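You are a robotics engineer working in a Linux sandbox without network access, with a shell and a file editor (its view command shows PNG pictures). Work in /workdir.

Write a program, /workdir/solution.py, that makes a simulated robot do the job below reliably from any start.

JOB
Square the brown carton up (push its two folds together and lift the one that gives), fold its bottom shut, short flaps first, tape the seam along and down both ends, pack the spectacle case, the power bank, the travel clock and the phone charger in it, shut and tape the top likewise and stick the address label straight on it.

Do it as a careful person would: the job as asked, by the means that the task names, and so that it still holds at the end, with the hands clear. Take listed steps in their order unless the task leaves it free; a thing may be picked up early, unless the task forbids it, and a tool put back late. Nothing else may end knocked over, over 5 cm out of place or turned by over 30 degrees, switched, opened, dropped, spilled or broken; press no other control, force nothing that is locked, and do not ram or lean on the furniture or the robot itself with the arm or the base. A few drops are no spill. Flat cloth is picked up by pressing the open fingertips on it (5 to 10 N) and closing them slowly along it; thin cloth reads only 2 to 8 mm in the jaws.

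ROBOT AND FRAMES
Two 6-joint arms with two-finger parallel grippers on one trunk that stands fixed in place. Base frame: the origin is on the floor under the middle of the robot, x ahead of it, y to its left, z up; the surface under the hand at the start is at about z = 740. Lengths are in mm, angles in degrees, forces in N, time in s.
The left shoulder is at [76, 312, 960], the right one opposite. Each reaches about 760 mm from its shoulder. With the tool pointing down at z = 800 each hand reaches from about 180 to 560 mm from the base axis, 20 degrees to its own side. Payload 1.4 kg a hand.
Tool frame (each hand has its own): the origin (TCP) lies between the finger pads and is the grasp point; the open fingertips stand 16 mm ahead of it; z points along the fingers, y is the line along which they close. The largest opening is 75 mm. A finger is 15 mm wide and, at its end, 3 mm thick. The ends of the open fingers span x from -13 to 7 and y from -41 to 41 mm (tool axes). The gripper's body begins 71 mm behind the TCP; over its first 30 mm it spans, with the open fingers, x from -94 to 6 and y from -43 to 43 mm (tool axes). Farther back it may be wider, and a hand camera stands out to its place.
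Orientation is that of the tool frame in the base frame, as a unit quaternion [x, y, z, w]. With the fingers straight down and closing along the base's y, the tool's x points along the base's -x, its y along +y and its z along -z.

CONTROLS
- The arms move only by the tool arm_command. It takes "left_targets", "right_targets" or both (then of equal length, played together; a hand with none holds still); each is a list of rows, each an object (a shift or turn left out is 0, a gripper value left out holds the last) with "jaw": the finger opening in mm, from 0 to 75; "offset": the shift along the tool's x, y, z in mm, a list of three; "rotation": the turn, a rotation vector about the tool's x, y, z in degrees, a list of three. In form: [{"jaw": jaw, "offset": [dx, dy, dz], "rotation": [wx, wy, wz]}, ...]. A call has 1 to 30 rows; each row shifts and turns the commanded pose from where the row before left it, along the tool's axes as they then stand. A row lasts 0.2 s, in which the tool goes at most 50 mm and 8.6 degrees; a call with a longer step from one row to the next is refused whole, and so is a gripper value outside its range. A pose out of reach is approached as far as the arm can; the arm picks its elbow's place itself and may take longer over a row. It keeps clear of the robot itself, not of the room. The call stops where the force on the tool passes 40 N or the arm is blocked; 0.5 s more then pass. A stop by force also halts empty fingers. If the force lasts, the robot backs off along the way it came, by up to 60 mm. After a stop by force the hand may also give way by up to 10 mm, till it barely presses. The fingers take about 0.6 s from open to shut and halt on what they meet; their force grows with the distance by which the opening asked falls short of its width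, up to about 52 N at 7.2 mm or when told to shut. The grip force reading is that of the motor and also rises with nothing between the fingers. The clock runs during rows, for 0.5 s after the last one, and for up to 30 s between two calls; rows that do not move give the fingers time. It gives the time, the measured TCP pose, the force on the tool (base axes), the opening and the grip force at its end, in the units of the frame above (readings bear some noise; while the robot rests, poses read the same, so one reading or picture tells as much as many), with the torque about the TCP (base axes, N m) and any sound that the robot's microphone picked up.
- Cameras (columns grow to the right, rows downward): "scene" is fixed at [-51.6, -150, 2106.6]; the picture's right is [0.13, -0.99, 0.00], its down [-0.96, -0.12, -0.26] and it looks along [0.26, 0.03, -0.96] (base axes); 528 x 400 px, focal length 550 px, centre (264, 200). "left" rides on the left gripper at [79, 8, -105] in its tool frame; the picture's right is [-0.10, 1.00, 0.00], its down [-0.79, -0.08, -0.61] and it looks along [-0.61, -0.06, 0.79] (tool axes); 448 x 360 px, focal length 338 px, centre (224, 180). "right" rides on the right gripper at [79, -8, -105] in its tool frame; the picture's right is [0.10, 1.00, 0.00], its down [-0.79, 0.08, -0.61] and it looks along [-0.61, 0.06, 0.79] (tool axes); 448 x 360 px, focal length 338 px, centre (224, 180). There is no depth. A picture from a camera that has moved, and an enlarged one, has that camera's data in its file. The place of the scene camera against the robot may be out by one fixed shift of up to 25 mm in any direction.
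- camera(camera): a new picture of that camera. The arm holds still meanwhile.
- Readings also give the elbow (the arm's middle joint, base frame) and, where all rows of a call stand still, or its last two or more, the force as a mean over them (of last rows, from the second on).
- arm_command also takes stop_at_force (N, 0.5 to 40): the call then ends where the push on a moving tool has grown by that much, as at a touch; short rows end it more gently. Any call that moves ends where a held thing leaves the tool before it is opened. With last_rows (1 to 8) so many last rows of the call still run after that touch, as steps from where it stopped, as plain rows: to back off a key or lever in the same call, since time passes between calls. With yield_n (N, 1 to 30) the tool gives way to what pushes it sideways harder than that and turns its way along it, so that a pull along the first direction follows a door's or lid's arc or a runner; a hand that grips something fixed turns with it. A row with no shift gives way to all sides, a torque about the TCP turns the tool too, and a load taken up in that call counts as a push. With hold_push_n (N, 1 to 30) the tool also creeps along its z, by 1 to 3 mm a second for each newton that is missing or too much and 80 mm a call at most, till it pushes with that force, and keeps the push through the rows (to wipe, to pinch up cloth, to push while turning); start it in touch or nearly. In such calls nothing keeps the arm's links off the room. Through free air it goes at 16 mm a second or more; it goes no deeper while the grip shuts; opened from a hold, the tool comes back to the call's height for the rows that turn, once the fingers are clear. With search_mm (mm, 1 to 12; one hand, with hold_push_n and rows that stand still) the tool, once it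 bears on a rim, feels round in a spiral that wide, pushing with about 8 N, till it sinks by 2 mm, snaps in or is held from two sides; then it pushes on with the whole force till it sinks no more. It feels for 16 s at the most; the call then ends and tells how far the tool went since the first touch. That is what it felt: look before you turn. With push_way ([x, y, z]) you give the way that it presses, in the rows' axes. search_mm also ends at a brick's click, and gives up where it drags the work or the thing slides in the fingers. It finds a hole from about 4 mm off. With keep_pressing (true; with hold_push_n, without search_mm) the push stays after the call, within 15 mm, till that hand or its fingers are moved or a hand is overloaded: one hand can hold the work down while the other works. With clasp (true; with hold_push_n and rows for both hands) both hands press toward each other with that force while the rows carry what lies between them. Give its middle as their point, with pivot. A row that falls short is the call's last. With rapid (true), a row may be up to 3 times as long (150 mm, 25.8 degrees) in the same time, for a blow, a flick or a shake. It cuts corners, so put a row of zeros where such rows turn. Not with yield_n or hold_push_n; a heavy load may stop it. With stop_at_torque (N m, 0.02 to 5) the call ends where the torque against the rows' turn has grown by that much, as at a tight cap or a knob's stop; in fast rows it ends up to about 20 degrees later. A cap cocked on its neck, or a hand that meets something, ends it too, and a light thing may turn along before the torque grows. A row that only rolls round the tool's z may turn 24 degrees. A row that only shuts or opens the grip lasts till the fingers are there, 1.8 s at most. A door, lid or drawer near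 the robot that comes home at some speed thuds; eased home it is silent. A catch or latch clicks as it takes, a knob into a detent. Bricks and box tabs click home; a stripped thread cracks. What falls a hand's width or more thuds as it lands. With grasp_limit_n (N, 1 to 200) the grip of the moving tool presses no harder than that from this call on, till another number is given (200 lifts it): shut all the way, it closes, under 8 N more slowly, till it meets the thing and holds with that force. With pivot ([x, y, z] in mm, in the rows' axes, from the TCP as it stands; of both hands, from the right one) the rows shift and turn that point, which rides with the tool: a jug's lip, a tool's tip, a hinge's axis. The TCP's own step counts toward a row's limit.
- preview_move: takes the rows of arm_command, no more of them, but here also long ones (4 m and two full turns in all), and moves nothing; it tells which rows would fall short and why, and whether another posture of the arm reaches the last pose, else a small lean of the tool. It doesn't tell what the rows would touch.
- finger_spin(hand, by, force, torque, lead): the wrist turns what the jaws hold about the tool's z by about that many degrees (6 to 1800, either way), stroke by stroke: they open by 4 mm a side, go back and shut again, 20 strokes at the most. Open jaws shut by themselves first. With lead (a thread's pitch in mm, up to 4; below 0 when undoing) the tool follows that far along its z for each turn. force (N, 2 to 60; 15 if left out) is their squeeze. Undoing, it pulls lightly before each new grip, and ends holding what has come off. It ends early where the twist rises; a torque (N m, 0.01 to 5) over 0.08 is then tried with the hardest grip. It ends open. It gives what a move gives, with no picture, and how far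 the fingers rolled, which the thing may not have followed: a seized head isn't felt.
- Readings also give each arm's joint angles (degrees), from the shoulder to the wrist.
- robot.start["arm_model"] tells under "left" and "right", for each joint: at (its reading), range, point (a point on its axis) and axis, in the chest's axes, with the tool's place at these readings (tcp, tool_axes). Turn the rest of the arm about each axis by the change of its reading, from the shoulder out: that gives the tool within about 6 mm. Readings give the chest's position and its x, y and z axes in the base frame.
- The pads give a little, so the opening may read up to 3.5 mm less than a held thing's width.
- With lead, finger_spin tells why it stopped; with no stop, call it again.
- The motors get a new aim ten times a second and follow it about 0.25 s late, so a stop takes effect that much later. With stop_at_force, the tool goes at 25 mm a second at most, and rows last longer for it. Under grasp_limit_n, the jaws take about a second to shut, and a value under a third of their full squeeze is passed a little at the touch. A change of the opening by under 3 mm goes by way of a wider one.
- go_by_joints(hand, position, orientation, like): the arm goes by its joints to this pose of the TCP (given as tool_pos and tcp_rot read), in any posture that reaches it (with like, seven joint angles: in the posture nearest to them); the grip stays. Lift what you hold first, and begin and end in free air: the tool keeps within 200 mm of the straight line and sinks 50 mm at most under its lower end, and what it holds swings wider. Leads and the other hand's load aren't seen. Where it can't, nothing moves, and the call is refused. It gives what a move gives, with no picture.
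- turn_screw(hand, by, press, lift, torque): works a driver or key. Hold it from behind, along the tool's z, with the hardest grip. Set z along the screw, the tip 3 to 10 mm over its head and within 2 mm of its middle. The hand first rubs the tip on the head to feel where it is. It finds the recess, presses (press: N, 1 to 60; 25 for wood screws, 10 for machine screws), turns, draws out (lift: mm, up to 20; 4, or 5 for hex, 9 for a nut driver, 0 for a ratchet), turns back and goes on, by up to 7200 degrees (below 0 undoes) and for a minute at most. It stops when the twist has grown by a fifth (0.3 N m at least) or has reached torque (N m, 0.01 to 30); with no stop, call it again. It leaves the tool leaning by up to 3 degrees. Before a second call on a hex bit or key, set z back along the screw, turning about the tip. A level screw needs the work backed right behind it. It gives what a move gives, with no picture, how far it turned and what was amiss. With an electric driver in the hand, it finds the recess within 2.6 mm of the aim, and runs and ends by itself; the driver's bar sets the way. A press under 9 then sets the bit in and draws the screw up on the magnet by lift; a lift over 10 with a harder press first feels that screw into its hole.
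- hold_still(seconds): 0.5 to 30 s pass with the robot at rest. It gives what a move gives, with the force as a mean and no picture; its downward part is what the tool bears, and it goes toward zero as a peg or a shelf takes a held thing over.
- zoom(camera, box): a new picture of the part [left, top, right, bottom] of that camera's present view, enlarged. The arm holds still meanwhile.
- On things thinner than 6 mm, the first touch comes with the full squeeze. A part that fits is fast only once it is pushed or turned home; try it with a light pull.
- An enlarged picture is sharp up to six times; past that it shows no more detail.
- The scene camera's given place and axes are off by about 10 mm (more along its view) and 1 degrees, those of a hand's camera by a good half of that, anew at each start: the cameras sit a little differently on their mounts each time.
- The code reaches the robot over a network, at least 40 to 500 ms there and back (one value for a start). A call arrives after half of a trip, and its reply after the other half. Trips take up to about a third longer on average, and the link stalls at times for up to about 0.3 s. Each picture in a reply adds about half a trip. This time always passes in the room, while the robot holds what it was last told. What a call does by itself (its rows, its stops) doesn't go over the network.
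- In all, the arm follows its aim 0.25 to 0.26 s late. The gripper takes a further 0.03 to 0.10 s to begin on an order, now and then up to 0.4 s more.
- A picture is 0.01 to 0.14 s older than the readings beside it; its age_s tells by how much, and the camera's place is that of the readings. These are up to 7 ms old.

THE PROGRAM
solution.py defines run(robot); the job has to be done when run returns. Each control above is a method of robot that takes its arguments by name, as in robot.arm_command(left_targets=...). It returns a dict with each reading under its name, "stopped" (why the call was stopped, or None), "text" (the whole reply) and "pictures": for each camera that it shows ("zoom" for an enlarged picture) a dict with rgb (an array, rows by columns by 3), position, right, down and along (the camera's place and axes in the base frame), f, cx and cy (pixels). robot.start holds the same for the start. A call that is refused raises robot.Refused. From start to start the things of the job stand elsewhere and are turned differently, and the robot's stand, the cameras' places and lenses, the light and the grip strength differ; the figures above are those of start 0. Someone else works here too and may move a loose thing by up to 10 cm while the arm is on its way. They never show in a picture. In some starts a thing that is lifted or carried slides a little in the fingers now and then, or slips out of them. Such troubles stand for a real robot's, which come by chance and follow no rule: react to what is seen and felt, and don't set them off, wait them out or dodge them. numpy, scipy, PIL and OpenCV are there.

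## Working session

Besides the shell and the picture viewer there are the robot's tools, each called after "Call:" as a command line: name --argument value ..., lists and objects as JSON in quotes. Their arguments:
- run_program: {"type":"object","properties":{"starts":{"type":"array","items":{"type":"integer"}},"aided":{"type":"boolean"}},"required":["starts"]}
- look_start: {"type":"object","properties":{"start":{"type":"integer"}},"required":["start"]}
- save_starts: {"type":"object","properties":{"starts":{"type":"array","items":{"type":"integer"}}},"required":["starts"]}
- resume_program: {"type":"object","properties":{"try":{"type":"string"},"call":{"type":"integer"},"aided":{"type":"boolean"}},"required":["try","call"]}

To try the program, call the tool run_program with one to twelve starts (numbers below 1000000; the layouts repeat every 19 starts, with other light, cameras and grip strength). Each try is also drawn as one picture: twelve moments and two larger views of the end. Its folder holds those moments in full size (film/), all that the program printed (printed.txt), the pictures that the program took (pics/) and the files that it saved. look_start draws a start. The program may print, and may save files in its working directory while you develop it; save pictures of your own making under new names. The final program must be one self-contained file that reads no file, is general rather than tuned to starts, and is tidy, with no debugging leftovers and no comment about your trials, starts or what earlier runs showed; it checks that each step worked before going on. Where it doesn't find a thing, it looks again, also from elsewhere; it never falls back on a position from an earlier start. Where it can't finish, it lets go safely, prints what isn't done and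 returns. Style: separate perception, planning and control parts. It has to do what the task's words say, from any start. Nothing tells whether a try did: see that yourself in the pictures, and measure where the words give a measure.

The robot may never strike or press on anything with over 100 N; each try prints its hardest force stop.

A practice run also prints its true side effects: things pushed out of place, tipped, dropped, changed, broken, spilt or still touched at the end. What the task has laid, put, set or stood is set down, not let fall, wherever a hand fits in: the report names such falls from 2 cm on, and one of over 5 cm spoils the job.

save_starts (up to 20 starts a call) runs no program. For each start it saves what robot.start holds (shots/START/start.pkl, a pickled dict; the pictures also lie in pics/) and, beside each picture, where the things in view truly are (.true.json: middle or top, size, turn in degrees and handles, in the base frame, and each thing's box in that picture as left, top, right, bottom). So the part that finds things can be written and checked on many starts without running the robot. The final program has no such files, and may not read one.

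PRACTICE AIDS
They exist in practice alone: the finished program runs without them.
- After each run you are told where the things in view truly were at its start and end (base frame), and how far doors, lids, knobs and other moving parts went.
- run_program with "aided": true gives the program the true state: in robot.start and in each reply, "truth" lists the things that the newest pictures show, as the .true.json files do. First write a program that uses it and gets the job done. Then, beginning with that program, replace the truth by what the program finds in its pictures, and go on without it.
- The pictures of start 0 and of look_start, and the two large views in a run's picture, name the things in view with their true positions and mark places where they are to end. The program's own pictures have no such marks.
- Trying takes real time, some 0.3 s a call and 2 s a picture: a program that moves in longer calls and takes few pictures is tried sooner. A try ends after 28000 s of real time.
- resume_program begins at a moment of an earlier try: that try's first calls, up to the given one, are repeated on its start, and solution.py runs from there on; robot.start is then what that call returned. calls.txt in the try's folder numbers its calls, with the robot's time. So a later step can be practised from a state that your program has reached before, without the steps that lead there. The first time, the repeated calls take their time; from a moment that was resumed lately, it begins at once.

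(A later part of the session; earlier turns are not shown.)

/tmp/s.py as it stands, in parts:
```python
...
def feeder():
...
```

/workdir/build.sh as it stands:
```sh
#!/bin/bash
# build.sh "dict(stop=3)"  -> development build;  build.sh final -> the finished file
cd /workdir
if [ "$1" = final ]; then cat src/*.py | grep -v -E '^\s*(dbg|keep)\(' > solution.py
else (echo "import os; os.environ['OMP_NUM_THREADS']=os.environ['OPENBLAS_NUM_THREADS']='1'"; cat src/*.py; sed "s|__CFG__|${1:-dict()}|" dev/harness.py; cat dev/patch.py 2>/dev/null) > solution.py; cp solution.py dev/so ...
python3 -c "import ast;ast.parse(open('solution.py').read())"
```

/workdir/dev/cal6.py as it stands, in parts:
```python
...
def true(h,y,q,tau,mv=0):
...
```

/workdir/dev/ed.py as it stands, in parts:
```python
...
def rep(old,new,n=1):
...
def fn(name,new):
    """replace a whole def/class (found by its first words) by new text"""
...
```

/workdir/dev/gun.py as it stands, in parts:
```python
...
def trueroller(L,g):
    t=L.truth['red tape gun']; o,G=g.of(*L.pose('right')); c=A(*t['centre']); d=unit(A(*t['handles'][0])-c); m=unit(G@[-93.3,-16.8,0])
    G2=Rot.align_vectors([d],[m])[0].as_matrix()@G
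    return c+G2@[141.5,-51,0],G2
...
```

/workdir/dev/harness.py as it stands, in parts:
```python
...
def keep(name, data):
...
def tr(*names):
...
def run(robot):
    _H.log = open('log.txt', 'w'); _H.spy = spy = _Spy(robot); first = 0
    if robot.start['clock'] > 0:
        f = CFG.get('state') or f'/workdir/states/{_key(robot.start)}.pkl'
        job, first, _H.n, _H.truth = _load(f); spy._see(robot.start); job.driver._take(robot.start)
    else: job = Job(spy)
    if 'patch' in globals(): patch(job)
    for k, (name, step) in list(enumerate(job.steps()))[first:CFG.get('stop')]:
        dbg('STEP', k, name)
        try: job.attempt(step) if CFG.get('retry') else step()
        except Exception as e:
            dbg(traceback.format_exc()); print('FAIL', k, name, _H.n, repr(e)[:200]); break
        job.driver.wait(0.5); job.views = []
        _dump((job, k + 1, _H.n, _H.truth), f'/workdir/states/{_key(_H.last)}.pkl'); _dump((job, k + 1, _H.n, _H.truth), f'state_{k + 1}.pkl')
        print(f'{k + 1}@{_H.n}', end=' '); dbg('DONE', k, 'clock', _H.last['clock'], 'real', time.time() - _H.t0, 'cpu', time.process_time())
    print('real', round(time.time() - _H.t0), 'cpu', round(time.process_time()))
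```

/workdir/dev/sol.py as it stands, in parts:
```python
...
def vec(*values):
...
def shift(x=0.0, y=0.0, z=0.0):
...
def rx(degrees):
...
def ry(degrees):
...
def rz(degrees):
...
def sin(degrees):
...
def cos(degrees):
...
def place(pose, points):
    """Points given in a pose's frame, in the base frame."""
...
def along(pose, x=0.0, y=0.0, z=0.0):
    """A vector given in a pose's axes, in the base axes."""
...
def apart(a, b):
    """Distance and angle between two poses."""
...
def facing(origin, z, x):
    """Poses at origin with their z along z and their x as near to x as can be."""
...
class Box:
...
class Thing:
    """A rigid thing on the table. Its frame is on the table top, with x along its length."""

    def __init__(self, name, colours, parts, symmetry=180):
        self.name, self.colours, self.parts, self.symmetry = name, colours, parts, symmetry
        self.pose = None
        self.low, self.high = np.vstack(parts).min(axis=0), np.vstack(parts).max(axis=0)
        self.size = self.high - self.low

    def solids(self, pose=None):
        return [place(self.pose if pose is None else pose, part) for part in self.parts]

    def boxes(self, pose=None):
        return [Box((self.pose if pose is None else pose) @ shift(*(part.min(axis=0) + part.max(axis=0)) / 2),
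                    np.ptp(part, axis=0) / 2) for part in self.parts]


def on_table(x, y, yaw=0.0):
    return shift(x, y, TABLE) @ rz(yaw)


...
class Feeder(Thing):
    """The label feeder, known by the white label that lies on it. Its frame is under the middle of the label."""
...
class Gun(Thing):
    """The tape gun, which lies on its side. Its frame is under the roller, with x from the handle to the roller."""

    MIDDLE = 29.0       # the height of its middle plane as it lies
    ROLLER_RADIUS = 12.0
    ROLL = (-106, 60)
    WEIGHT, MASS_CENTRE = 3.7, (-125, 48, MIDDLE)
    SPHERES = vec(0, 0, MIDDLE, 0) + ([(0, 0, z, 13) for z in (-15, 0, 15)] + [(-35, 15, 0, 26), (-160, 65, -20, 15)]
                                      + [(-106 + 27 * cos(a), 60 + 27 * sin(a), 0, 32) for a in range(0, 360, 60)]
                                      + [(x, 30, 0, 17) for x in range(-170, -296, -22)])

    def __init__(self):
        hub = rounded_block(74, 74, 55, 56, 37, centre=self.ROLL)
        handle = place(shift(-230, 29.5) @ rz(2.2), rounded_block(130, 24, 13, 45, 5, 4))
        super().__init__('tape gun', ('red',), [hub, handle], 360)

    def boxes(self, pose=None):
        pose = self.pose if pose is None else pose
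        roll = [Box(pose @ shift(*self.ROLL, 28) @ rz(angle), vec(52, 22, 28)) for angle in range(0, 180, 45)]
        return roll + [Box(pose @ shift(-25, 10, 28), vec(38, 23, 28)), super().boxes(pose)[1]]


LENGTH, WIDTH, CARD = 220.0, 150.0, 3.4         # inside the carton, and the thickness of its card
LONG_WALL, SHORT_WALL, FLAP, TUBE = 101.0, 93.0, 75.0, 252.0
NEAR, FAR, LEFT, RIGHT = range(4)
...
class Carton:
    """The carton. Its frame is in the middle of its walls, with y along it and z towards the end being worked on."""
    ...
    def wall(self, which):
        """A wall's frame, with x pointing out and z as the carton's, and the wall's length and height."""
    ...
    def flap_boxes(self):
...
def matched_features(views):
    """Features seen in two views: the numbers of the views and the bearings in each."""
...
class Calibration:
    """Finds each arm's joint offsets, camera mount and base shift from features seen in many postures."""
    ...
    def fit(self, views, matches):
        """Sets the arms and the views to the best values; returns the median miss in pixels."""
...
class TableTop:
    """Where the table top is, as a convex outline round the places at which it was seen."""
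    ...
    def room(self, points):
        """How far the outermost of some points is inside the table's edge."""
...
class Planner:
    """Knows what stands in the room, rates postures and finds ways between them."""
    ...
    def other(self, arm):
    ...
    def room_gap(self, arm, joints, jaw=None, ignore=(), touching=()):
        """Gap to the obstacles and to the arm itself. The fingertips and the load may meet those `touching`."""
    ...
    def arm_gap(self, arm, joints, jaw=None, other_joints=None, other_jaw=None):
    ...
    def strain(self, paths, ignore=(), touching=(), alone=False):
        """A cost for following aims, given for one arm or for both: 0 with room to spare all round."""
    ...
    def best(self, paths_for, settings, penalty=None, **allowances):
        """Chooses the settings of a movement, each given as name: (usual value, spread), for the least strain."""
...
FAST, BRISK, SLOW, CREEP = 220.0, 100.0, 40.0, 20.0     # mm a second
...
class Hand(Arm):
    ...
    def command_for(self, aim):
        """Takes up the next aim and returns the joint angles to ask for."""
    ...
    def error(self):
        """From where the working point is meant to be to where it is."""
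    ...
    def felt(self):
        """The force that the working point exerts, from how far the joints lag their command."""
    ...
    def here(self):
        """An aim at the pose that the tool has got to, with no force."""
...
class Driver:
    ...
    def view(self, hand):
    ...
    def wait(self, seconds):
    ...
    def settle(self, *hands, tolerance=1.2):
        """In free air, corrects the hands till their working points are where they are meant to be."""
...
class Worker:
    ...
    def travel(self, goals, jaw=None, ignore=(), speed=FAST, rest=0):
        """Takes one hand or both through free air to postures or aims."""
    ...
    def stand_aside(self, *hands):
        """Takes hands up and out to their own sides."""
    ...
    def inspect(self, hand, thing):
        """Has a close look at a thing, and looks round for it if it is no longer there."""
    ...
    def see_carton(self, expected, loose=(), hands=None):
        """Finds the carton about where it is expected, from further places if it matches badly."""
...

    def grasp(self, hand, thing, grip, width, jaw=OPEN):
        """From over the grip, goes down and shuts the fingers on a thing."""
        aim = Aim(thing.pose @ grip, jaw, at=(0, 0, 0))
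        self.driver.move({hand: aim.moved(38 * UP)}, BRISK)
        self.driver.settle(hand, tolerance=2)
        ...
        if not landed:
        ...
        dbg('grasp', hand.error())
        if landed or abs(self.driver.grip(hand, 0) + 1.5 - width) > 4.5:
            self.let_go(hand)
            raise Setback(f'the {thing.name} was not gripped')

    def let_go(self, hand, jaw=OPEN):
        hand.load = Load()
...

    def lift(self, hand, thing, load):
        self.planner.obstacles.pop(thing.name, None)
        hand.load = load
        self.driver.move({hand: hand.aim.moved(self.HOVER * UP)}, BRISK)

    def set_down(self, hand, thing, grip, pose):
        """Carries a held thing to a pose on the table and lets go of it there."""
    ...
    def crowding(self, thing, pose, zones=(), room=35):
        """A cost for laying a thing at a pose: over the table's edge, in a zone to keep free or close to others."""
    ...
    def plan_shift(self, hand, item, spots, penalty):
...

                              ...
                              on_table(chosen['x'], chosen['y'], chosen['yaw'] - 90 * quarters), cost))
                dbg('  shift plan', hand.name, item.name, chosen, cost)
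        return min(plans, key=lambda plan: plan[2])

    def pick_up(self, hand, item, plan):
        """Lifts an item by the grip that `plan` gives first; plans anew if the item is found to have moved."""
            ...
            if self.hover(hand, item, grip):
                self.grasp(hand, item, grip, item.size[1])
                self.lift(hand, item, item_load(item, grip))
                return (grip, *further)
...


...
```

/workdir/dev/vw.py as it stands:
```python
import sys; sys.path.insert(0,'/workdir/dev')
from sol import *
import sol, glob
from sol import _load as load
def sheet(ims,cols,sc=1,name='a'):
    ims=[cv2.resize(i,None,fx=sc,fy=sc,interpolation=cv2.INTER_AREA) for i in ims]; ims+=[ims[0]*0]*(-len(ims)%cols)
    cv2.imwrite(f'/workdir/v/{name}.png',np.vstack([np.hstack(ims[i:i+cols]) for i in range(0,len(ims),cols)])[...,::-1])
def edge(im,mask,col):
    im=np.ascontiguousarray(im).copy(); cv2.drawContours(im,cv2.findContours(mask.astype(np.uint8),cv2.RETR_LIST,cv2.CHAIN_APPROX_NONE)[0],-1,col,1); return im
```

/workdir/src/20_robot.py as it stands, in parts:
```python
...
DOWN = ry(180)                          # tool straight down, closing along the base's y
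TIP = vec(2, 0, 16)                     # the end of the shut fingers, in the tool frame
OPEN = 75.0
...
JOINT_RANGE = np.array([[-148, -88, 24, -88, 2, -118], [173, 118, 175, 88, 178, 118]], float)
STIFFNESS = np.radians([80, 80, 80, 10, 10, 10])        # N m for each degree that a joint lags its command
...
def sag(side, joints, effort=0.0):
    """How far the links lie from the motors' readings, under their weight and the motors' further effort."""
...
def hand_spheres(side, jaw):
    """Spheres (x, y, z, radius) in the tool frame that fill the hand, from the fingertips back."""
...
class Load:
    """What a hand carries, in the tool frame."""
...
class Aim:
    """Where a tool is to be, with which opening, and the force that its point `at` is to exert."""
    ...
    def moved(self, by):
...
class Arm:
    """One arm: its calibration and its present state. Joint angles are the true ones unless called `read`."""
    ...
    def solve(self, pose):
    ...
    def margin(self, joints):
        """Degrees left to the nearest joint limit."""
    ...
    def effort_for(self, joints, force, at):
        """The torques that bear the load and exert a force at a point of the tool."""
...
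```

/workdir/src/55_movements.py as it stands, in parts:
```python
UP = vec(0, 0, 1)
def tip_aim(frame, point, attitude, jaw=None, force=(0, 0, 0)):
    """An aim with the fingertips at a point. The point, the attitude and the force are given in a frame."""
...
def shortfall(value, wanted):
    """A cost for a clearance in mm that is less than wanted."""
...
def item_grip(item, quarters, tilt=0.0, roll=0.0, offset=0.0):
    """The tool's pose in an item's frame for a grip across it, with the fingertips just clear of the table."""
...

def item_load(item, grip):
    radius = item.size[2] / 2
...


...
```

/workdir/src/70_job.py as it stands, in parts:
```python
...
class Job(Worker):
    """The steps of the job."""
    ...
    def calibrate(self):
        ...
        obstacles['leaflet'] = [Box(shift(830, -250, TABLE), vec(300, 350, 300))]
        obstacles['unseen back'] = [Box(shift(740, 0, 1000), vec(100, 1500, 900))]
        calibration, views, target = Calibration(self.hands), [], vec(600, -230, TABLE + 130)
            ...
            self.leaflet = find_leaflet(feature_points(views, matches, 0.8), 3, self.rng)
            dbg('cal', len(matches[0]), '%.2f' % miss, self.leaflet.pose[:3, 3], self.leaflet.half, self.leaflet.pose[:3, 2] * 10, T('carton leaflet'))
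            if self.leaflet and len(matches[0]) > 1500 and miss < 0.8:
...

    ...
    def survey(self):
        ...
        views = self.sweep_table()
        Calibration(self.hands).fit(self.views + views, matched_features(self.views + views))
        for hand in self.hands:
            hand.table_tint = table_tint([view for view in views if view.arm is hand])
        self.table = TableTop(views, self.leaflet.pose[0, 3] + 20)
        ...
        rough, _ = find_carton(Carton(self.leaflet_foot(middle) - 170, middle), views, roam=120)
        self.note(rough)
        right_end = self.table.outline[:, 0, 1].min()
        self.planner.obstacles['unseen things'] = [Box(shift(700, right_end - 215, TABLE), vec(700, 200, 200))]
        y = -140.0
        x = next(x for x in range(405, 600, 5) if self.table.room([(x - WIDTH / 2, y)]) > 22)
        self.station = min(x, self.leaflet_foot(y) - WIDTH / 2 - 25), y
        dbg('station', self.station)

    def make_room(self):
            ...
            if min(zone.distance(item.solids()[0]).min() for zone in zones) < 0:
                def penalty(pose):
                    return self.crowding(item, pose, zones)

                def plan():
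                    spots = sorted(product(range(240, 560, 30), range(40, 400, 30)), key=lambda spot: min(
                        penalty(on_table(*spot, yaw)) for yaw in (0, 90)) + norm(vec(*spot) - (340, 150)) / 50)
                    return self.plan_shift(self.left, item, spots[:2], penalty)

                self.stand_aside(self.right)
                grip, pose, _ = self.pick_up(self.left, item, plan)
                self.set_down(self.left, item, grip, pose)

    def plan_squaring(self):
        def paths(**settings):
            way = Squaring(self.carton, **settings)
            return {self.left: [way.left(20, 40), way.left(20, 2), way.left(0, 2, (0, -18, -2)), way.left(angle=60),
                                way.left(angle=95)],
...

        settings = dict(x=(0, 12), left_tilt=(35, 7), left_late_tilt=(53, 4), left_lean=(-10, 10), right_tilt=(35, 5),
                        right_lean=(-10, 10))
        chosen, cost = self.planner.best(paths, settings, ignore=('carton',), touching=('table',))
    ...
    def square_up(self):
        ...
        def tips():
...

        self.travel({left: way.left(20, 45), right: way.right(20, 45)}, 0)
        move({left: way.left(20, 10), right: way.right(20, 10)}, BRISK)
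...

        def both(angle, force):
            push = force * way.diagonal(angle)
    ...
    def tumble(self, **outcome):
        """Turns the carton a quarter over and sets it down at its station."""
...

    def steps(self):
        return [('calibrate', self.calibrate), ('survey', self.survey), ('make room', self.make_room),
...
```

```bash
cd /workdir && sed -i 's/; job.views = \[\]//' dev/harness.py && cat > /tmp/e.py <<'EOF'
import sys; sys.path.insert(0,'dev')
from ed import *
rep("""        Calibration(self.hands).fit(self.views + views, matched_features(self.views + views))
""","""        Calibration(self.hands).fit(self.views + views, matched_features(self.views + views))
        keep('cal2', self.views); self.views = []
""")
rep("""        settings = dict(x=(0, 12), left_tilt=(35, 7), left_late_tilt=(53, 4), left_lean=(-10, 10), right_tilt=(35, 5),
                        right_lean=(-10, 10))""","""        settings = dict(x=(0, 20), left_tilt=(35, 8), left_late_tilt=(53, 4), left_lean=(-5, 15), right_tilt=(35, 5),
                        right_lean=(-8, 12))""")
rep("return {self.left: [way.left(20, 40), way.left(20, 2),","return {self.left: [way.left(12, 40), way.left(12, 2),")
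s=open('src/70_job.py').read()
a=s.index("        self.travel({left: way.left(20, 45)"); b=s.index("        def both(angle, force):")
s=s[:a]+'''        self.travel({left: way.left(12, 45), right: way.right(16, 45)}, 0)
        move({left: way.left(12, 12), right: way.right(16, 12)}, BRISK)
        move({left: way.left(12, -2, (0, 0, -3)), right: way.right(16, -2, (0, 0, -3))}, CREEP, rest=1)
        (_, stop, left_level), (_, _, right_level) = tips()
        dbg('levels', tips().ravel())
        move({right: way.right(14, right_level + 7)}, CREEP)
        self.driver.settle(right, tolerance=0.8)
        move({right: way.right(6, right_level + 7)}, CREEP)
        self.driver.settle(right, tolerance=0.8)
        way.left_fold = stop
        move({right: way.right(-3, right_level + 7, (0, 2, 0))}, CREEP)
        at_left, at_right = tips()
        dbg('contact', tips().ravel())
        out = stop - at_right[1] - 2 * way.FOLD

'''+s[b:]
a=s.index("    def steps(self):")
s=s[:a]+'''    def shift_gun(self, pose_for, settings, paths_for=lambda pose: []):
        """Lifts the gun a little and lays it down at the best of the poses that some settings give."""
        def paths(tilt, **others):
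            pose = pose_for(**others)
            return {self.right: [Aim(at @ gun_grip(tilt), Gun.JAW) for at in (self.gun.pose, pose)] + paths_for(pose)}

        def plan():
            chosen, cost = self.planner.best(
                paths, dict(tilt=(0, 15), **settings), lambda tilt, **others: self.gun_crowding(pose_for(**others)),
                ignore=(self.gun.name,), touching=('table',), alone=True)
            dbg('gun shift', chosen, cost)
            return gun_grip(chosen.pop('tilt')), pose_for(**chosen)

        self.set_down(self.right, self.gun, *self.pick_up(self.right, self.gun, plan))

    def gun_crowding(self, pose):
        centres, radii = place(pose, Gun.SPHERES[:, :3]), Gun.SPHERES[:, 3]
        others = [self.leaflet, *self.planner.obstacles['unseen things'], Box(on_table(*self.station), vec(130, 250, 200))]
        return (shortfall(self.table.room([place(pose, Gun.MASS_CENTRE)]), 40)
                + shortfall(min((box.distance(centres) - radii).min() for box in others), 25))

    def ready_gun(self):
        """Turns the gun on the table, if need be, so that the wrist can take it the way round that taping needs."""
        def taking(pose):
            return [Aim(pose @ Taping.GRIP, Gun.JAW).moved(up * UP) for up in (0, self.HOVER)]

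        def pose_for(x, y, turned):
            return shift(x, y) @ self.gun.pose @ shift(*Gun.ROLL) @ rz(turned) @ shift(*-vec(*Gun.ROLL))

        if self.planner.strain({self.right: taking(self.gun.pose)}, (self.gun.name,), ('table',), alone=True) > 1:
            self.shift_gun(pose_for, dict(x=(0, 60), y=(0, 60), turned=(20, 30)), lambda pose: taking(pose @ rz(-3)))

    def return_gun(self):
        """Lays the gun back as it was found."""
        distance, angle = apart(self.gun.pose @ shift(*Gun.MASS_CENTRE), self.gun_home @ shift(*Gun.MASS_CENTRE))
        if distance > 20 or angle > 10:
            self.shift_gun(lambda: self.gun_home, {})

    def fold(self, folding):
        """Folds two opposite flaps in, far and long enough for their creases to take a set."""
        chosen, cost = self.planner.best(lambda **settings: self.both(folding(self.carton, **settings).outline),
                                         folding.SETTINGS, lambda **settings: folding(self.carton, **settings).penalty(),
                                         ignore=('carton',))
        dbg('fold', chosen, cost)
        way = folding(self.carton, **chosen)
        self.travel(self.both(way.approach), 0)
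        for stage in way.STAGES:
            self.driver.move(self.both(lambda side: way.aim(side, *stage)))
            dbg(stage, self.left.error(), self.right.error(), tr())
        self.driver.wait(8)
        self.driver.move(self.both(way.leave))
        dbg('left', tr())
        self.see_carton(way.outcome(), loose=(3, 15, 15))

    def hold_shut(self):
        """Presses both long flaps down with the left fingers, one on each side of the seam."""
        chosen, cost = self.planner.best(lambda **settings: {self.left: holding_down(self.carton, **settings)},
                                         dict(tilt=(42, 5)), ignore=('carton',), alone=True)
        dbg('hold', chosen, cost)
        first, *further = holding_down(self.carton, **chosen)
        self.travel({self.left: first}, first.jaw)
        for aim in further:
            self.driver.move({self.left: aim})
            dbg('hold', self.left.error(), tr())
        self.see_carton(replace(self.carton, flaps=(90,) * 4), hands=[self.right])

    def roll(self, way, start, end):
        """Rolls the gun along part of its way in short steps, pulling the harder the more it lags."""
        pull = 0.0
        for distance in way.steps(start, end):
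            self.driver.move({self.right: way.aim(distance, pull=pull)})
            lag = -self.right.error() @ way.forward(distance)
            pull = np.clip(pull + 0.06 * lag, 0, 3)
            dbg('roll', distance, place(inv(way.frame), place(self.right.pose, self.right.aim.at)), lag, pull, self.right.felt(), self.driver.sounds, tr()); self.driver.sounds = []

    def tape(self):
        """Lays one strip up the right wall, along the seam and down the left wall."""
        left, right, move = self.left, self.right, self.driver.move
        grip, = self.pick_up(right, self.gun, lambda: (Taping.GRIP,))
        way = Taping(self.carton, grip)
        self.travel({right: way.aim(-way.END, off=70)}, speed=1.5 * BRISK, rest=2)
        keep('gun', (self.driver.view(left), right.pose @ inv(grip), self.carton))
        move({right: [way.aim(-way.END, off=15), way.aim(-way.END)]}, rest=2)
        self.roll(way, -way.END, way.HELD)
        keep('gun', (self.driver.view(left), right.pose @ inv(grip), self.carton))
        move({left: [left.here(), left.here().moved((0, 25, 35))]})
        self.stand_aside(left)
        self.roll(way, way.HELD, way.EDGE - 6)
        pinning = self.plan_pinning(way)
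        self.travel({left: pinning.moved(35 * UP)}, 0)
        move({left: [pinning.moved(2 * UP), pinning.pressing(-14 * UP)]})
        self.roll(way, way.EDGE - 6, way.END)
        move({right: way.aim(way.END, off=8)})
        move({left: [left.here(), pinning.moved(35 * UP)]})
        self.stand_aside(left)
        move({right: way.parting()})
        dbg('parted', self.driver.sounds, tr())
        self.set_down(right, self.gun, grip, self.gun.pose)
        self.see_carton(self.carton)

    def plan_pinning(self, way):
        """Where the left fingertips, reaching over the right arm, keep the carton from sliding."""
        passing = self.right.solve(np.array([way.aim(distance).pose for distance in (way.EDGE - 6, way.EDGE + 20, way.END)]))

        def aim(x, y, yaw, pitch, roll):
            return tip_aim(self.carton.top, (x, y, 0), rz(yaw) @ ry(pitch) @ rz(roll) @ DOWN, 0)

        def penalty(**settings):
            joints = self.left.solve(aim(**settings).pose)
            leaning = joints + self.left.effort_for(joints, -14 * UP, TIP) / STIFFNESS
            return shortfall(min(self.planner.arm_gap(self.left, own, 0, passing).min() for own in (joints, leaning)), 15)

        chosen, cost = self.planner.best(
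            lambda **settings: {self.left: [aim(**settings).moved(35 * UP), aim(**settings).pressing(-14 * UP)]},
            dict(x=(-50, 10), y=(30, 35), yaw=(-50, 25), pitch=(-30, 12), roll=(45, 50)), penalty,
            touching=('carton',), alone=True)
        dbg('pinning', chosen, cost)
        return aim(**chosen)

    def pack(self, item):
        """Sets an item down in its place in the carton. The left hand fetches it if the right one cannot reach it."""
        slot = Packing.SLOTS[item.name]

        def packing():
            chosen, cost = self.planner.best(
                lambda **settings: {self.right: Packing(self.carton, item, **settings).way_in()},
                dict(tilt=(slot.tilt, 10), roll=(6, 4), offset=(slot.offset, item.size[0] / 8)),
                ignore=(item.name,), touching=('table', *Packing.SLOTS), alone=True)
            dbg('packing', item.name, chosen, cost)
            return Packing(self.carton, item, **chosen)

        way = packing()
        if self.best_side(self.right, item, item.pose, way.grip)[1] > 3:
            def penalty(pose):
                return self.crowding(item, pose, room=25) + self.best_side(self.right, item, pose, way.grip)[1]

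            self.stand_aside(self.right)
            self.move_item(self.left, item, product(range(240, 480, 30), range(10, 170, 30)), penalty)
        self.stand_aside(self.left)
        self.pick_up(self.right, item, lambda: self.best_side(self.right, item, item.pose, way.grip))
        entry, *further, last = way.way_in()
        self.travel({self.right: entry}, speed=1.5 * BRISK)
        self.driver.settle(self.right, tolerance=2)
        self.driver.move({self.right: further}, 1.5 * SLOW)
        self.driver.settle(self.right, tolerance=2)
        self.driver.move({self.right: last.moved(-5 * UP)}, CREEP)
        dbg('placed', self.right.error(), tr(item.name, 'brown carton'))
        self.right.load = Load()
        self.driver.grip(self.right, item.size[1] + 9)
        self.driver.move({self.right: [*further[::-1], entry]}, 1.5 * SLOW)
        dbg('out', tr(item.name, 'brown carton'))
        item.pose = way.pose
        self.note(item)
        self.see_carton(self.carton)

    def stick_label(self):
        """The left hand lays the label on the top; the right one pins its far end and then presses it on."""
        left, right, move = self.left, self.right, self.driver.move
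        self.inspect(left, self.feeder)
        plans = []
        for flip in (-1, 1):
            def paths(**settings):
                way = Labelling(self.feeder, self.carton, flip, **settings)
                return {left: way.to_feeder() + way.from_feeder() + way.laying() + way.leaving()}

            chosen, cost = self.planner.best(paths, Labelling.SETTINGS, ignore=(self.feeder.name, 'carton'), alone=True)
            dbg('label', flip, chosen, cost)
            plans.append((Labelling(self.feeder, self.carton, flip, **chosen), cost))
        way, _ = min(plans, key=lambda plan: plan[1])
        self.stand_aside(right)
        first, *further = way.to_feeder()
        self.travel({left: first}, first.jaw)
        move({left: further})
        self.driver.settle(left)
        self.driver.grip(left, 0)
        move({left: way.from_feeder()})
        left.load = way.load()
        dbg('taken', tr('address label'))
        first, *further = way.laying()
        self.travel({left: first}, speed=BRISK)
        self.driver.settle(left)
        move({left: further}, CREEP)
        left.load = Load()
        dbg('laid', left.error(), tr('address label', 'brown carton'))
        chosen, cost = self.planner.best(lambda **settings: {right: way.pressing(38, 0, **settings)},
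                                         dict(tilt=(25, 10), lean=(-10, 15)), touching=('carton',))
        dbg('press', chosen, cost)
        over, *down = way.pressing(38, 0, **chosen)
        self.travel({right: over}, 0)
        move({right: down})
        self.driver.grip(left, 10)
        move({left: way.leaving()}, CREEP)
        dbg('left', left.error(), tr('address label', 'brown carton'))
        self.stand_aside(left)
        move({right: [down[0], over]})
        for x in (0, -38):
            over, *down = way.pressing(x, 0, **chosen)
            move({right: [over, *down]}, rest=2)
            move({right: [down[0], over]})
        dbg('pressed', tr('address label', 'brown carton'))
        self.see_carton(self.carton)

    def steps(self):
        def shutting(end):
            return [(f'folding the short {end} flaps', lambda: self.fold(ShortFolding)),
                    (f'folding the long {end} flaps', lambda: self.fold(LongFolding)),
                    (f'holding the {end} shut', self.hold_shut), (f'taping the {end}', self.tape)]

        return [('calibrating', self.calibrate), ('finding the things', self.survey), ('making room', self.make_room),
                ('squaring the carton up', self.square_up), ('standing it up', lambda: self.tumble(lying=False)),
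                ('laying the tape gun ready', self.ready_gun), *shutting('bottom'),
                ('laying the carton down', lambda: self.tumble(lying=True, other_end_shut=True)),
                ('standing it on its bottom', lambda: self.tumble(lying=False)),
                *[(f'packing the {item.name}', lambda item=item: self.pack(item)) for item in self.items],
                *shutting('top'), ('sticking the label on', self.stick_label), ('laying the tape gun back', self.return_gun)]


def run(robot):
    job = Job(robot)
    for name, step in job.steps():
        step()
'''
open('src/70_job.py','w').write(s)
rep('''                def penalty(pose):
                    return self.crowding(item, pose, zones)

                def plan():
                    spots = sorted(product(range(240, 560, 30), range(40, 400, 30)), key=lambda spot: min(
                        penalty(on_table(*spot, yaw)) for yaw in (0, 90)) + norm(vec(*spot) - (340, 150)) / 50)
                    return self.plan_shift(self.left, item, spots[:2], penalty)

                self.stand_aside(self.right)
                grip, pose, _ = self.pick_up(self.left, item, plan)
                self.set_down(self.left, item, grip, pose)
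''','''                self.stand_aside(self.right)
                self.move_item(self.left, item, product(range(240, 560, 30), range(40, 400, 30)),
                               lambda pose: self.crowding(item, pose, zones) + norm(pose[:2, 3] - (340, 200)) / 200)
''')
fn('plan_shift','''
    def best_side(self, hand, item, pose, grip):
        """Of the grips that are alike by an item's symmetry, the easiest with the item at a pose, and its cost."""
        grips = [rz(angle) @ grip for angle in range(0, 360, item.symmetry)]
        costs = [self.planner.strain({hand: [Aim(pose @ one, item.jaw).moved(up * UP) for up in (0, self.HOVER)]},
                                     (item.name,), ('table',), alone=True)
                 if abs(hand.solve(pose @ one)[5]) < 140 else np.inf for one in grips]
        return grips[np.argmin(costs)], min(costs)

    def plan_shift(self, hand, item, starts, penalty):
        """The grip and the pose for moving an item to about one of some places (x, y, yaw)."""
        plans = []
        for quarters, (x, y, yaw) in product(range(0, 4, item.symmetry // 90), starts):
            def paths(x, y, yaw, tilt, roll):
                grip = item_grip(item, quarters, tilt, roll)
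                return {hand: [Aim(pose @ grip, item.jaw).moved(up * UP) for up in (0, self.HOVER)
                               for pose in (item.pose, on_table(x, y, yaw - 90 * quarters))]}

            if abs(hand.solve(item.pose @ item_grip(item, quarters))[5]) < 120 - 30 * (item.symmetry == 90):
                settings = dict(x=(x, 30), y=(y, 30), yaw=(yaw, 40), tilt=(0, 18), roll=(0, 6))
                chosen, cost = self.planner.best(
                    paths, settings, lambda x, y, yaw, **_: penalty(on_table(x, y, yaw)),
                    ignore=(item.name,), touching=('table',), alone=True)
                plans.append((item_grip(item, quarters, chosen['tilt'], chosen['roll']),
                              on_table(chosen['x'], chosen['y'], chosen['yaw'] - 90 * quarters), cost))
        dbg('shift plan', item.name, np.array([plan[2] for plan in plans]))
        return min(plans, key=lambda plan: plan[2])[:2]

    def move_item(self, hand, item, spots, penalty):
        """Moves an item to near that one of some spots at which a penalty is least."""
        starts = sorted([(*spot, yaw) for spot in spots for yaw in (0, -45, -90, 45)],
                        key=lambda start: penalty(on_table(*start)))[:2]
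        self.set_down(hand, item, *self.pick_up(hand, item, lambda: self.plan_shift(hand, item, starts, penalty)))
''')
rep("""                self.grasp(hand, item, grip, item.size[1])
                self.lift(hand, item, item_load(item, grip))""","""                self.grasp(hand, item, grip)
                self.lift(hand, item, grip)""")
rep("def grasp(self, hand, thing, grip, width, jaw=OPEN):","def grasp(self, hand, thing, grip):")
rep("aim = Aim(thing.pose @ grip, jaw, at=(0, 0, 0))","aim = Aim(thing.pose @ grip, thing.jaw, at=(0, 0, 0))")
rep("""+ 1.5 - width) > 4.5:
            self.let_go(hand)""","""+ 1.5 - thing.width) > 4.5:
            self.let_go(hand, thing.jaw)""")
rep("""        self.let_go(hand)
        thing.pose = pose""","""        self.let_go(hand, thing.jaw)
        thing.pose = pose""")
rep("def let_go(self, hand, jaw=OPEN):","def let_go(self, hand, jaw):")
rep("def lift(self, hand, thing, load):","def lift(self, hand, thing, grip):")
rep("        hand.load = load\n","        hand.load = thing.load(grip)\n")
fn('item_load','')
rep('''    """A rigid thing on the table. Its frame is on the table top, with x along its length."""
''','''    """A rigid thing on the table. Its frame is on the table top, with x along its length."""

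    WEIGHT, MASS_CENTRE = 1.0, (0, 0, 0)
''')
rep("""        self.size = self.high - self.low
""","""        self.size = self.high - self.low
        self.width, self.jaw = self.size[1], OPEN       # where it is gripped, and the opening for that

    def spheres(self):
        radius = self.size[2] / 2
        x, y = self.size[:2] / 2 - radius
        return np.array([(a, b, radius, radius) for a in np.linspace(-x, x, int(x / 15) + 2) for b in (-y, y)])

    def load(self, grip):
        spheres = self.spheres()
        return Load(np.column_stack([place(inv(grip), spheres[:, :3]), spheres[:, 3]]), self.WEIGHT,
                    tuple(place(inv(grip), self.MASS_CENTRE)))
""")
rep("""[hub, handle], 360)
""","""[hub, handle], 360)
        self.width, self.jaw = 24.0, self.JAW

    def spheres(self):
        return self.SPHERES
""")
rep("    ROLLER_RADIUS = 12.0\n","    ROLLER_RADIUS = 12.0\n    JAW = 56.0\n")
open('src/55_movements.py','a').write('''class Folding:
    """Each hand's shut fingers fold one of two opposite flaps in, so that their pushes cancel."""

    REACH = 54.0        # from the crease to the fingertips
    FLAPS, STAGES, RESTING = {}, (), 0.0

    def __init__(self, carton, **settings):
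        self.carton, self.settings = carton, settings

    def stance(self, side, angle):
        """The fingertips' shift along the crease and the tool's attitude, in the carton's axes."""
        raise NotImplementedError

    def aim(self, side, angle, force=0.0, off=0.0):
        flap = inv(self.carton.pose) @ self.carton.flap(self.FLAPS[side], angle)
        aside, attitude = self.stance(side, angle)
        return tip_aim(self.carton.pose, place(flap, (4 + off, 0, self.REACH)) + aside, attitude, 0, along(flap, -force))

    def approach(self, side):
        return self.aim(side, self.STAGES[0][0], off=10).moved(35 * UP)

    def outline(self, side):
        return [self.approach(side)] + [self.aim(side, *stage) for stage in self.STAGES]

    def leave(self, side):
        back = [self.aim(side, angle) for angle, _ in self.STAGES[-2::-1] if angle > self.RESTING - 45]
        return back + [back[-1].moved(35 * UP)]

    def outcome(self):
        return replace(self.carton, flaps=tuple(self.RESTING if which in self.FLAPS.values() else angle
                                                for which, angle in enumerate(self.carton.flaps)))

    def penalty(self):
        """A cost for coming close to the flaps that stay as they are."""
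        others = [box for which, box in enumerate(self.carton.flap_boxes()) if which not in self.FLAPS.values()]
        cost = 0.0
        for side in self.FLAPS:
            spheres = hand_spheres(side, 0)[6:]
            centres = np.array([place(self.aim(side, angle).pose, spheres[:, :3]) for angle, _ in self.STAGES[::-3]])
            cost += shortfall(min((box.distance(centres) - spheres[:, 3]).min() for box in others), 6)
        return cost


class ShortFolding(Folding):
    FLAPS, RESTING = {1: LEFT, -1: RIGHT}, 88.0
    STAGES = ((-25, 0), (0, 0), (25, 1.5), (50, 3), (75, 4), (100, 4), (120, 4), (138, 4), (154, 4))    # angle, force
    SETTINGS = dict(x=(-25, 12), left_lean=(-5, 8), right_lean=(-5, 8), left_tilt=(10, 5), right_tilt=(8, 5))

    def stance(self, side, angle):
        hand = 'left' if side > 0 else 'right'
        tilt = np.interp(angle, (0, 100, 154), (35, 26, self.settings[hand + '_tilt']))
        return (self.settings['x'], 0, 0), rx(-side * tilt) @ ry(self.settings[hand + '_lean']) @ DOWN


class LongFolding(Folding):
    FLAPS, RESTING = {1: NEAR, -1: FAR}, 52.0
    STAGES = ((-20, 0), (0, 0), (10, 3), (30, 6), (50, 7), (70, 7), (90, 8), (100, 12))
    SETTINGS = dict(y=(0, 30), apart=(8, 6), left_tilt=(42, 8), right_tilt=(32, 8), left_lean=(-25, 8),
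                    right_lean=(-12, 5))

    def stance(self, side, angle):
        hand = 'left' if side > 0 else 'right'
        lean = self.settings[hand + '_lean'] + (side < 0) * np.interp(angle, (0, 40), (0, 12))
        return ((0, self.settings['y'] + side * self.settings['apart'], 0),
                ry(lean) @ rx(-side * self.settings[hand + '_tilt']) @ rz(-90) @ DOWN)


def holding_down(carton, tilt):
    """The left hand's way down onto the half shut long flaps, near the left end of the seam."""
    return [tip_aim(carton.top, (0, 85, height), rx(-tilt) @ rz(-90) @ DOWN, jaw, -force * UP)
            for height, jaw, force in ((85, 72, 0), (38, 72, 0), (22, 60, 7), (8, 44, 13), (1, 36, 18))]


def gun_grip(tilt, turned=0.0):
    """The tool's pose in the gun's frame for a grip on the handle, just behind the roll."""
    return shift(-195, 30.8, Gun.MIDDLE - 7) @ rz(2.2 + turned) @ ry(tilt) @ DOWN


class Taping:
    """The roller's way up the right wall, along the seam and down the left wall, by its distance from the middle."""

    GRIP = gun_grip(-4, 180)
    UPRIGHT = ry(90) @ rx(180)          # the gun with its roller down and the roll to the right
    EDGE = LENGTH / 2 + CARD
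    BEND = Gun.ROLLER_RADIUS * np.pi / 2
    END = EDGE + BEND + 58
    HELD = 25.0                         # the strip keeps the flaps shut once it has come this far

    def __init__(self, carton, grip):
        self.frame, self.grip = carton.top, grip

    def slope(self, distance):
        return 90 * np.sign(distance) * np.clip((abs(distance) - self.EDGE) / self.BEND, 0, 1)

    def forward(self, distance):
        return along(self.frame @ rx(-self.slope(distance)), y=1)

    def steps(self, start, end):
        """Long steps along the top and short ones round the edges and on the walls."""
        half = np.r_[0:self.EDGE - 10:25, self.EDGE - 6:self.EDGE + self.BEND:6, self.END - 56:self.END + 1:8]
        return [distance for distance in np.r_[-half[:0:-1], half] if start + 1 < distance < end + 1]

    def aim(self, distance, off=0.0, pull=0.0, lean=None):
        edge, bend = self.EDGE, self.BEND
        surface = (self.frame @ shift(0, np.clip(distance, -edge, edge), -max(abs(distance) - edge - bend, 0))
                   @ rx(-self.slope(distance)))
        if lean is None:
            lean = np.interp(distance, (-edge - bend, -edge + 20, self.HELD, edge - 6, edge + bend), (-24, -15, -15, 70, 75))
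        press = np.interp(abs(distance), (edge - 15, edge, edge + bend, edge + bend + 15), (5.5, 4, 2.5, 4)) * (off == 0)
        roller = place(inv(self.frame) @ surface, (0, 0, Gun.ROLLER_RADIUS + off))
        gun = self.frame @ shift(*roller) @ rx(-lean) @ self.UPRIGHT @ shift(z=-Gun.MIDDLE)
        return Aim(gun @ self.grip, None, along(surface, 0, pull, -press), tuple(place(inv(self.grip), Gun.MIDDLE * UP)))

    def parting(self):
        """Draws the gun off the left wall till the tape parts."""
        return [self.aim(self.END, off, lean=lean) for off, lean in ((20, 66), (60, 46), (100, 26), (125, 12))]


@dataclass
class Slot:
    """An item's place in the carton, and about how the hand has to lean and grip to fit in with it."""
    place: tuple
    tilt: float = 0.0
    offset: float = 0.0


class Packing:
    """The right hand's way into the open carton with an item."""

    FLOOR = 2 * CARD
    SLOTS = {'spectacle case': Slot((34, 0, 0)), 'power bank': Slot((-34, 22, 0), -3, -12),
             'travel clock': Slot((-34, -58, 0), 20, 6), 'phone charger': Slot((-34, 14, 23), -3)}

    def __init__(self, carton, item, tilt, roll, offset):
        x, y, z = self.SLOTS[item.name].place
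        self.grip = item_grip(item, 0, tilt, 0, offset)
        self.pose = on_table(carton.x, carton.y, carton.yaw) @ shift(x, y, z + self.FLOOR) @ rz(90)
        self.held = self.pose @ shift(z=item.size[1] / 2 * sin(abs(roll))) @ rx(-np.sign(x) * roll)
        self.depth = LONG_WALL + FLAP - z

    def way_in(self):
        return [Aim(self.held @ self.grip, at=(0, 0, 0)).moved(up * UP) for up in (self.depth + 22, 70, 14, 0)]


class Labelling:
    """The left hand takes the label by its free edge and lays it, drooping end first, beside the seam."""

    SETTINGS = dict(pitch=(27, 3), skew=(0, 12), roll=(0, 6), y=(0, 15))

    def __init__(self, feeder, carton, flip, pitch, skew, roll, y):
        self.edge = feeder.pose @ shift(-Feeder.LABEL[0] / 2, 0, Feeder.LABEL[2])
        self.target = carton.top @ shift(-28, y) @ rz(-90)
        self.attitude, self.roll = ry(pitch) @ rz(skew) @ ry(90) @ rz(90 * flip), roll

    def to_feeder(self):
        return [Aim(self.edge @ shift(x, 0, z) @ self.attitude @ rz(self.roll), 40) for x, z in ((-55, 22), (-1, 7))]

    def from_feeder(self):
        return [Aim(self.edge @ shift(x, 0, z) @ self.attitude @ rz(self.roll)) for x, z in ((-22, 13), (-75, 25), (-95, 95))]

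    def load(self):
        drooping = [(reach, y, -0.7 * reach) for reach in (25, 55, 85) for y in (-22, 22)]
        return Load(np.column_stack([place(inv(self.attitude), drooping), np.full(len(drooping), 16)]))

    def laying(self):
        return [Aim(self.target @ shift(x, 0, z) @ self.attitude)
                for x, z in ((-39, 110), (-39, 78), (-55, 51), (-65, 34), (-67, 21))]

    def leaving(self):
        return [Aim(self.target @ shift(x, 0, z) @ self.attitude) for x, z in ((-85, 20), (-105, 24), (-115, 55))]

    def pressing(self, x, y, tilt, lean):
        """The right fingertips' way down onto a point of the label."""
        attitude = rz(90) @ rx(tilt) @ ry(lean) @ DOWN
        return [tip_aim(self.target, (x, y, up), attitude, 0, -force * UP) for up, force in ((30, 0), (2, 0), (0, 9))]


''')
EOF
python3 /tmp/e.py; ./build.sh "dict(stop=10)"
cat > dev/dryrun.py <<'EOF'
# dryrun.py [-v] layouts : kinematic run with perfect perception
import sys; sys.path.insert(0,'/workdir/dev')
from vw import *
V='-v' in sys.argv
def truth(st):
    T={}
    for f in glob.glob(f'/workdir/shots/{st}/pics/*.true.json')+glob.glob(f'/workdir/shots/{st}/*.true.json'):
        d=json.load(open(f))
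        for t in (d if isinstance(d,list) else d['things']): T[t['name']]=t
    return T
class R:
    Refused=KeyError
def dry(st):
    T=truth(st); r=R(); r.start=pickle.load(open(f'/workdir/shots/{st}/start.pkl','rb')); job=Job(r); d=job.driver; P=job.planner; out=[]; cur=['']
    def note(*a): out.append(f'{cur[0]}:'+' '.join(map(sol._f,a)))
    def dbg(*a):
        if len(a)>2 and isinstance(a[-2],dict) and (V or a[-1]>4): note(*a)
        if a[0]=='shift plan' and (V or a[2].min()>4): note(*a)
    sol.dbg=dbg; sol.keep=lambda *a:0
    worst={}
    def play(tracks,rest=0):
        for aims in zip(*tracks.values()):
            for h,a in zip(tracks,aims):
                h.command=h.command_for(a); h.read=h.goal-sag(h.side,h.goal,h.effort)
                if a.jaw is not None: h.width=h.jaw=a.jaw
            for h in tracks:
                o=P.other(h); q=h.goal+h.effort/STIFFNESS
                for k,v in (('lim',min(h.margin(q),h.margin(h.goal))),('arm',min(P.arm_gap(h,q,None,o.goal+o.effort/STIFFNESS),P.arm_gap(h,h.goal))),('body',P.room_gap(h,q,None,set(P.obstacles)-{'robot'}))):
                    if v<0: worst[cur[0],h.name[0],k]=min(worst.get((cur[0],h.name[0],k),0),v)
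    d.play=play; d.get_in_step=lambda h:0; d.wait=lambda s:0; d.view=lambda h:None; d.settle=lambda *a,**k:0
    def grip(h,o): h.width=o or want[0]; h.aim=replace(h.aim,jaw=None); want[0]=0; return h.width
    d.grip=grip; want=[0]
    def spot(th,*a,**k): want[0]=(th.width-1.5)*(th is not job.feeder); job.note(th); return True
    job.spot=spot
    sol.find_carton=lambda e,*a,**k:(e,1)
    if 'patch_dry' in globals(): patch_dry(job)
    c=T['brown carton inside']; yaw=c['yaw']+90; F=on_table(*c['top'][:2],yaw)@shift(45,0); job.note(Carton(*place(F,(0,-75,0))[:2],yaw))
    for th in job.items+[job.feeder]:
        t=T.get(th.name) or dict(centre=(230,330),yaw=0); th.pose=on_table(*t['centre'][:2],t['yaw']+90); job.note(th)
    t=T.get('red tape gun'); job.gun.pose=(on_table(*t['centre'][:2],t['yaw']) if t else F@shift(38,-398)@rz(5))@shift(141.5,-51); job.note(job.gun); job.gun_home=job.gun.pose
    l=T['carton leaflet']['centre']; job.leaflet=Box(facing((l[0]-18,l[1],883),(-cos(21),0,sin(21)),(0,0,1)),vec(168,235,2))
    job.table=TableTop.__new__(TableTop); job.table.outline=np.array([[(x,y)] for x,y in ((l[0]-400,l[1]-540),(l[0],l[1]-540),(l[0],l[1]+580),(l[0]-400,l[1]+580))],np.float32)
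    P.obstacles['leaflet']=[job.leaflet]; P.obstacles['unseen back']=[Box(shift(job.leaflet.pose[0,3]+210,0,1000),vec(100,1500,900))]
    job.lay_out(); t0=time.process_time()
    for k,(name,step) in list(enumerate(job.steps()))[2:]:
        cur[0]=k
        try: step()
        except Setback as e:
            note('FAIL',e,[f.name for f in traceback.extract_tb(e.__traceback__)][1:],traceback.extract_tb(e.__traceback__)[1].lineno); break
    print(f'== {st} flat {F[0,3]:.0f},{F[1,3]:.0f}/{yaw:.0f} st {job.station[0]:.0f} cpu {time.process_time()-t0:.0f}',' '.join(f'{a}{b}-{c}{v:.0f}' for (a,b,c),v in worst.items()))
    for o in out: print('   ',o[:190])
if os.path.exists('/workdir/dev/drypatch.py'): exec(open('/workdir/dev/drypatch.py').read())
for st in [a for a in sys.argv[1:] if a[0]!='-']: dry(int(st))
EOF
cat > /tmp/e.py <<'EOF'
import sys; sys.path.insert(0,'dev')
from ed import *
rep("""        self.note(rough)
""","""        self.note(rough)
        self.lay_out()

    def lay_out(self):
        \"\"\"Chooses the carton's station, in reach of both arms between the table's edge and the leaflet.\"\"\"
""")
EOF
python3 /tmp/e.py; ./build.sh "dict(stop=10)"; ls shots/9 shots/9/pics; python3 dev/dryrun.py -v 9
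```

```text
shots/9:
pics
start.pkl

shots/9/pics:
000_left.json
000_left.png
000_left.true.json
000_right.json
000_right.png
000_right.true.json
000_scene.json
000_scene.png
000_scene.true.json
== 9 flat 340,-145/0 st 396 cpu 41 9r-arm-6
    2:shift plan power bank [2.  0.6]
    3:squaring {x=-1.8 left_tilt=32.7 left_late_tilt=51.9 left_lean=-8.7 right_tilt=29.7 right_lean=-20.4} 9.5
    4:tumble {first=-51.2 sweep=65.0 left_tilt=58.4 right_tilt=49.2 rise=-10.6} 36.2
    5:gun shift {tilt=0.0 x=0.0 y=0.0 turned=20.0} 0.0
    6:fold {x=-31.3 left_lean=2.6 right_lean=-13.9 left_tilt=10.9 right_tilt=7.1} 10.6
    7:fold {y=1.7 apart=7.1 left_tilt=41.5 right_tilt=27.5 left_lean=-24.9 right_lean=-11.8} 0.5
    8:hold {tilt=42.0} 0.0
    9:pinning {x=-52.8 y=63.5 yaw=-32.3 pitch=-25.1 roll=-4.7} 20.2
    10:tumble {first=-61.9 sweep=77.8 left_tilt=57.2 right_tilt=51.4 rise=-1.8} 5.2
    11:tumble {first=-60.3 sweep=79.3 left_tilt=52.2 right_tilt=51.1 rise=2.0} 4.0
    12:packing spectacle case {tilt=-7.0 roll=11.6 offset=3.4} 28.5
    12:shift plan spectacle case [73.6 36.6  2.3  2.2]
    13:packing power bank {tilt=-10.8 roll=8.2 offset=-14.9} 37.4
    13:shift plan power bank [0.3 0.1]
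    14:packing travel clock {tilt=4.3 roll=7.7 offset=-0.6} 56.7
    14:shift plan travel clock [11.3  0.5  8.   0.3]
    15:packing phone charger {tilt=-13.3 roll=11.1 offset=1.0} 30.4
    15:shift plan phone charger [0.3 0.3 5.1 5. ]
    16:fold {x=-33.5 left_lean=-11.7 right_lean=1.9 left_tilt=7.4 right_tilt=6.8} 9.1
    17:fold {y=-3.2 apart=8.0 left_tilt=41.4 right_tilt=27.8 left_lean=-25.0 right_lean=-12.5} 0.4
    18:hold {tilt=42.0} 0.0
    19:FAIL the right arm cannot take the pose that is needed ['tape', 'travel', 'route'] 1936
```

```bash
cd /workdir && cat >> dev/harness.py <<'EOF'
def explain(P, paths, ignore=(), touching=(), alone=False):
    o = []; J = {}; W = {}
    for arm, aims in paths.items():
        J[arm] = q = arm.solve(np.array([a.pose for a in aims])); W[arm] = w = max(arm.width if a.jaw is None else a.jaw for a in aims)
        l = q + arm.effort_for(q, [a.force for a in aims], aims[0].at) / STIFFNESS
        for tag, z in (('', q), ('*', l)):
            m = np.minimum(z - arm.offsets - JOINT_RANGE[0], JOINT_RANGE[1] - z + arm.offsets); i, j = np.unravel_index(m.argmin(), m.shape)
            if m.min() < 5 and (not tag or np.abs(l - q)[i].max() > 1): o.append(f'{arm.name[0]}{i}{tag}J{j + 1}={z[i, j]:.0f}')
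        for n in P.obstacles:
            if n in ignore: continue
            g = P.room_gap(arm, l if n == 'robot' else q, w, set(P.obstacles) - {n}, touching)
            if g.min() < 7:
                c, r = arm.spheres(q[g.argmin()], w); s = np.abs(np.min([b.distance(c) - r for b in P.obstacles[n]], 0) - g.min()).argmin()
                o.append(f'{arm.name[0]}{g.argmin()}s{s}:{n[-7:]}={g.min():.0f}')
    if not alone:
        a = next(iter(paths)); b = P.other(a); g = P.arm_gap(a, J[a], W[a], J.get(b), W.get(b))
        if g.min() < 8: o.append(f'arms{g.argmin()}={g.min():.0f}')
    return ' '.join(o)
class _C(float): pass
_best = Planner.best
def _best2(P, paths_for, settings, penalty=None, **k):
    ch, c = _best(P, paths_for, settings, penalty, **k); c = _C(c); c.why = explain(P, paths_for(**ch), **k) + (' pen%.1f' % penalty(**ch) if penalty else ''); return ch, c
Planner.best = _best2
_f0 = _f
def _f(a): return '%.1f %s' % (a, a.why) if isinstance(a, _C) else _f0(a)
EOF
./build.sh "dict(stop=10)"; python3 dev/dryrun.py 9 12; cat > /tmp/a.py <<'EOF'
import sys; sys.path.insert(0,'dev')
from vw import *
a=Arm('r',-1)
for shut in (False,True):
  for x in (390,440):
    for tau in (-4,8,20):
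        w=Taping(Carton(x,-140,0,90,lying=False,other_end_shut=shut),gun_grip(tau,180))
        aims=[w.aim(-w.END,off=70)]+[w.aim(s) for s in (-w.END,-w.EDGE,0,60,w.EDGE,w.END)]+w.parting()
        q=a.solve(np.array([m.pose for m in aims])); print(shut,x,tau,a.margin(q).round().astype(int), q[a.margin(q).argmin()].round())
EOF
python3 /tmp/a.py
```

```text
== 9 flat 340,-145/0 st 396 cpu 40 9r-arm-6
    3:squaring {x=-1.8 left_tilt=32.7 left_late_tilt=51.9 left_lean=-8.7 right_tilt=29.7 right_lean=-20.4} 9.5 r2s44:robot=6 r1s12:ape gun=5
    4:tumble {first=-51.2 sweep=65.0 left_tilt=58.4 right_tilt=49.2 rise=-10.6} 36.2 r7J4=85
    6:fold {x=-31.3 left_lean=2.6 right_lean=-13.9 left_tilt=10.9 right_tilt=7.1} 10.6  pen5.7
    9:pinning {x=-52.8 y=63.5 yaw=-32.3 pitch=-25.1 roll=-4.7} 20.2  pen15.4
    10:tumble {first=-61.9 sweep=77.8 left_tilt=57.2 right_tilt=51.4 rise=-1.8} 5.2 
    12:packing spectacle case {tilt=-7.0 roll=11.6 offset=3.4} 28.5 r1s10:carton=-4
    13:packing power bank {tilt=-10.8 roll=8.2 offset=-14.9} 37.4 r2s11:carton=-9 r3s4:le case=-9
    14:packing travel clock {tilt=4.3 roll=7.7 offset=-0.6} 56.7 r0J4=85 r2s11:carton=-11 r3s4:le case=-9
    15:packing phone charger {tilt=-13.3 roll=11.1 offset=1.0} 30.4 r0J4=84 r2s11:carton=-4
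    16:fold {x=-33.5 left_lean=-11.7 right_lean=1.9 left_tilt=7.4 right_tilt=6.8} 9.1  pen5.5
    19:FAIL the right arm cannot take the pose that is needed ['tape', 'travel', 'route'] 1936
== 12 flat 490,-195/0 st 420 cpu 1 
    3:FAIL the right camera has no place to look from ['square_up', 'see_carton', 'look', 'look_posture'] 1781
False 390 -4 [18 10 24 26 31 21 21 20 20 20 21] [-27. -24. 165. -54.  65.  24.]
False 390 8 [29 21 36 38 27 10  9  9 12 16 20] [ 71.  65.  64. -29. 169. -68.]
False 390 20 [ 41  34  50  51  29 -38 -44 -43 -32 -14  25] [ 71.  99. -20. 105. 176.  16.]
False 440 -4 [26 19 30 32 38 26 26 25 25 26 26] [-21. -10. 156. -60.  70.  23.]
False 440 8 [36 29 42 44 34 15 14 14 17 21 25] [ 67.  70.  54. -27. 164. -71.]
False 440 20 [ 47  41  56  57  34 -24 -24 -33 -31 -17  23] [ 66.  90.  -9.  65. 171. -14.]
True 390 -4 [-3 -5 10 12 31 21 21 20 20 20 21] [-27.   7. 172. -93.  65.  24.]
True 390 8 [19 10 21 22 27 10  9  9 12 16 20] [ 71.  74.  62. -37. 169. -68.]
True 390 20 [ 31  21  33  34  29 -29 -42 -38 -22  19  25] [ 71. 105. -18.  97. 176.  16.]
True 440 -4 [ 2 -1 18 20 33 26 26 25 25 26 26] [-21.  13. 162. -89.  70.  23.]
True 440 8 [27 19 28 29 34 15 14 14 17 21 25] [ 67.  80.  51. -34. 164. -71.]
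True 440 20 [ 38  30  40  41  34 -17 -23 -28 -22  16  28] [ 66.  95.  -4.  55. 171. -14.]
```

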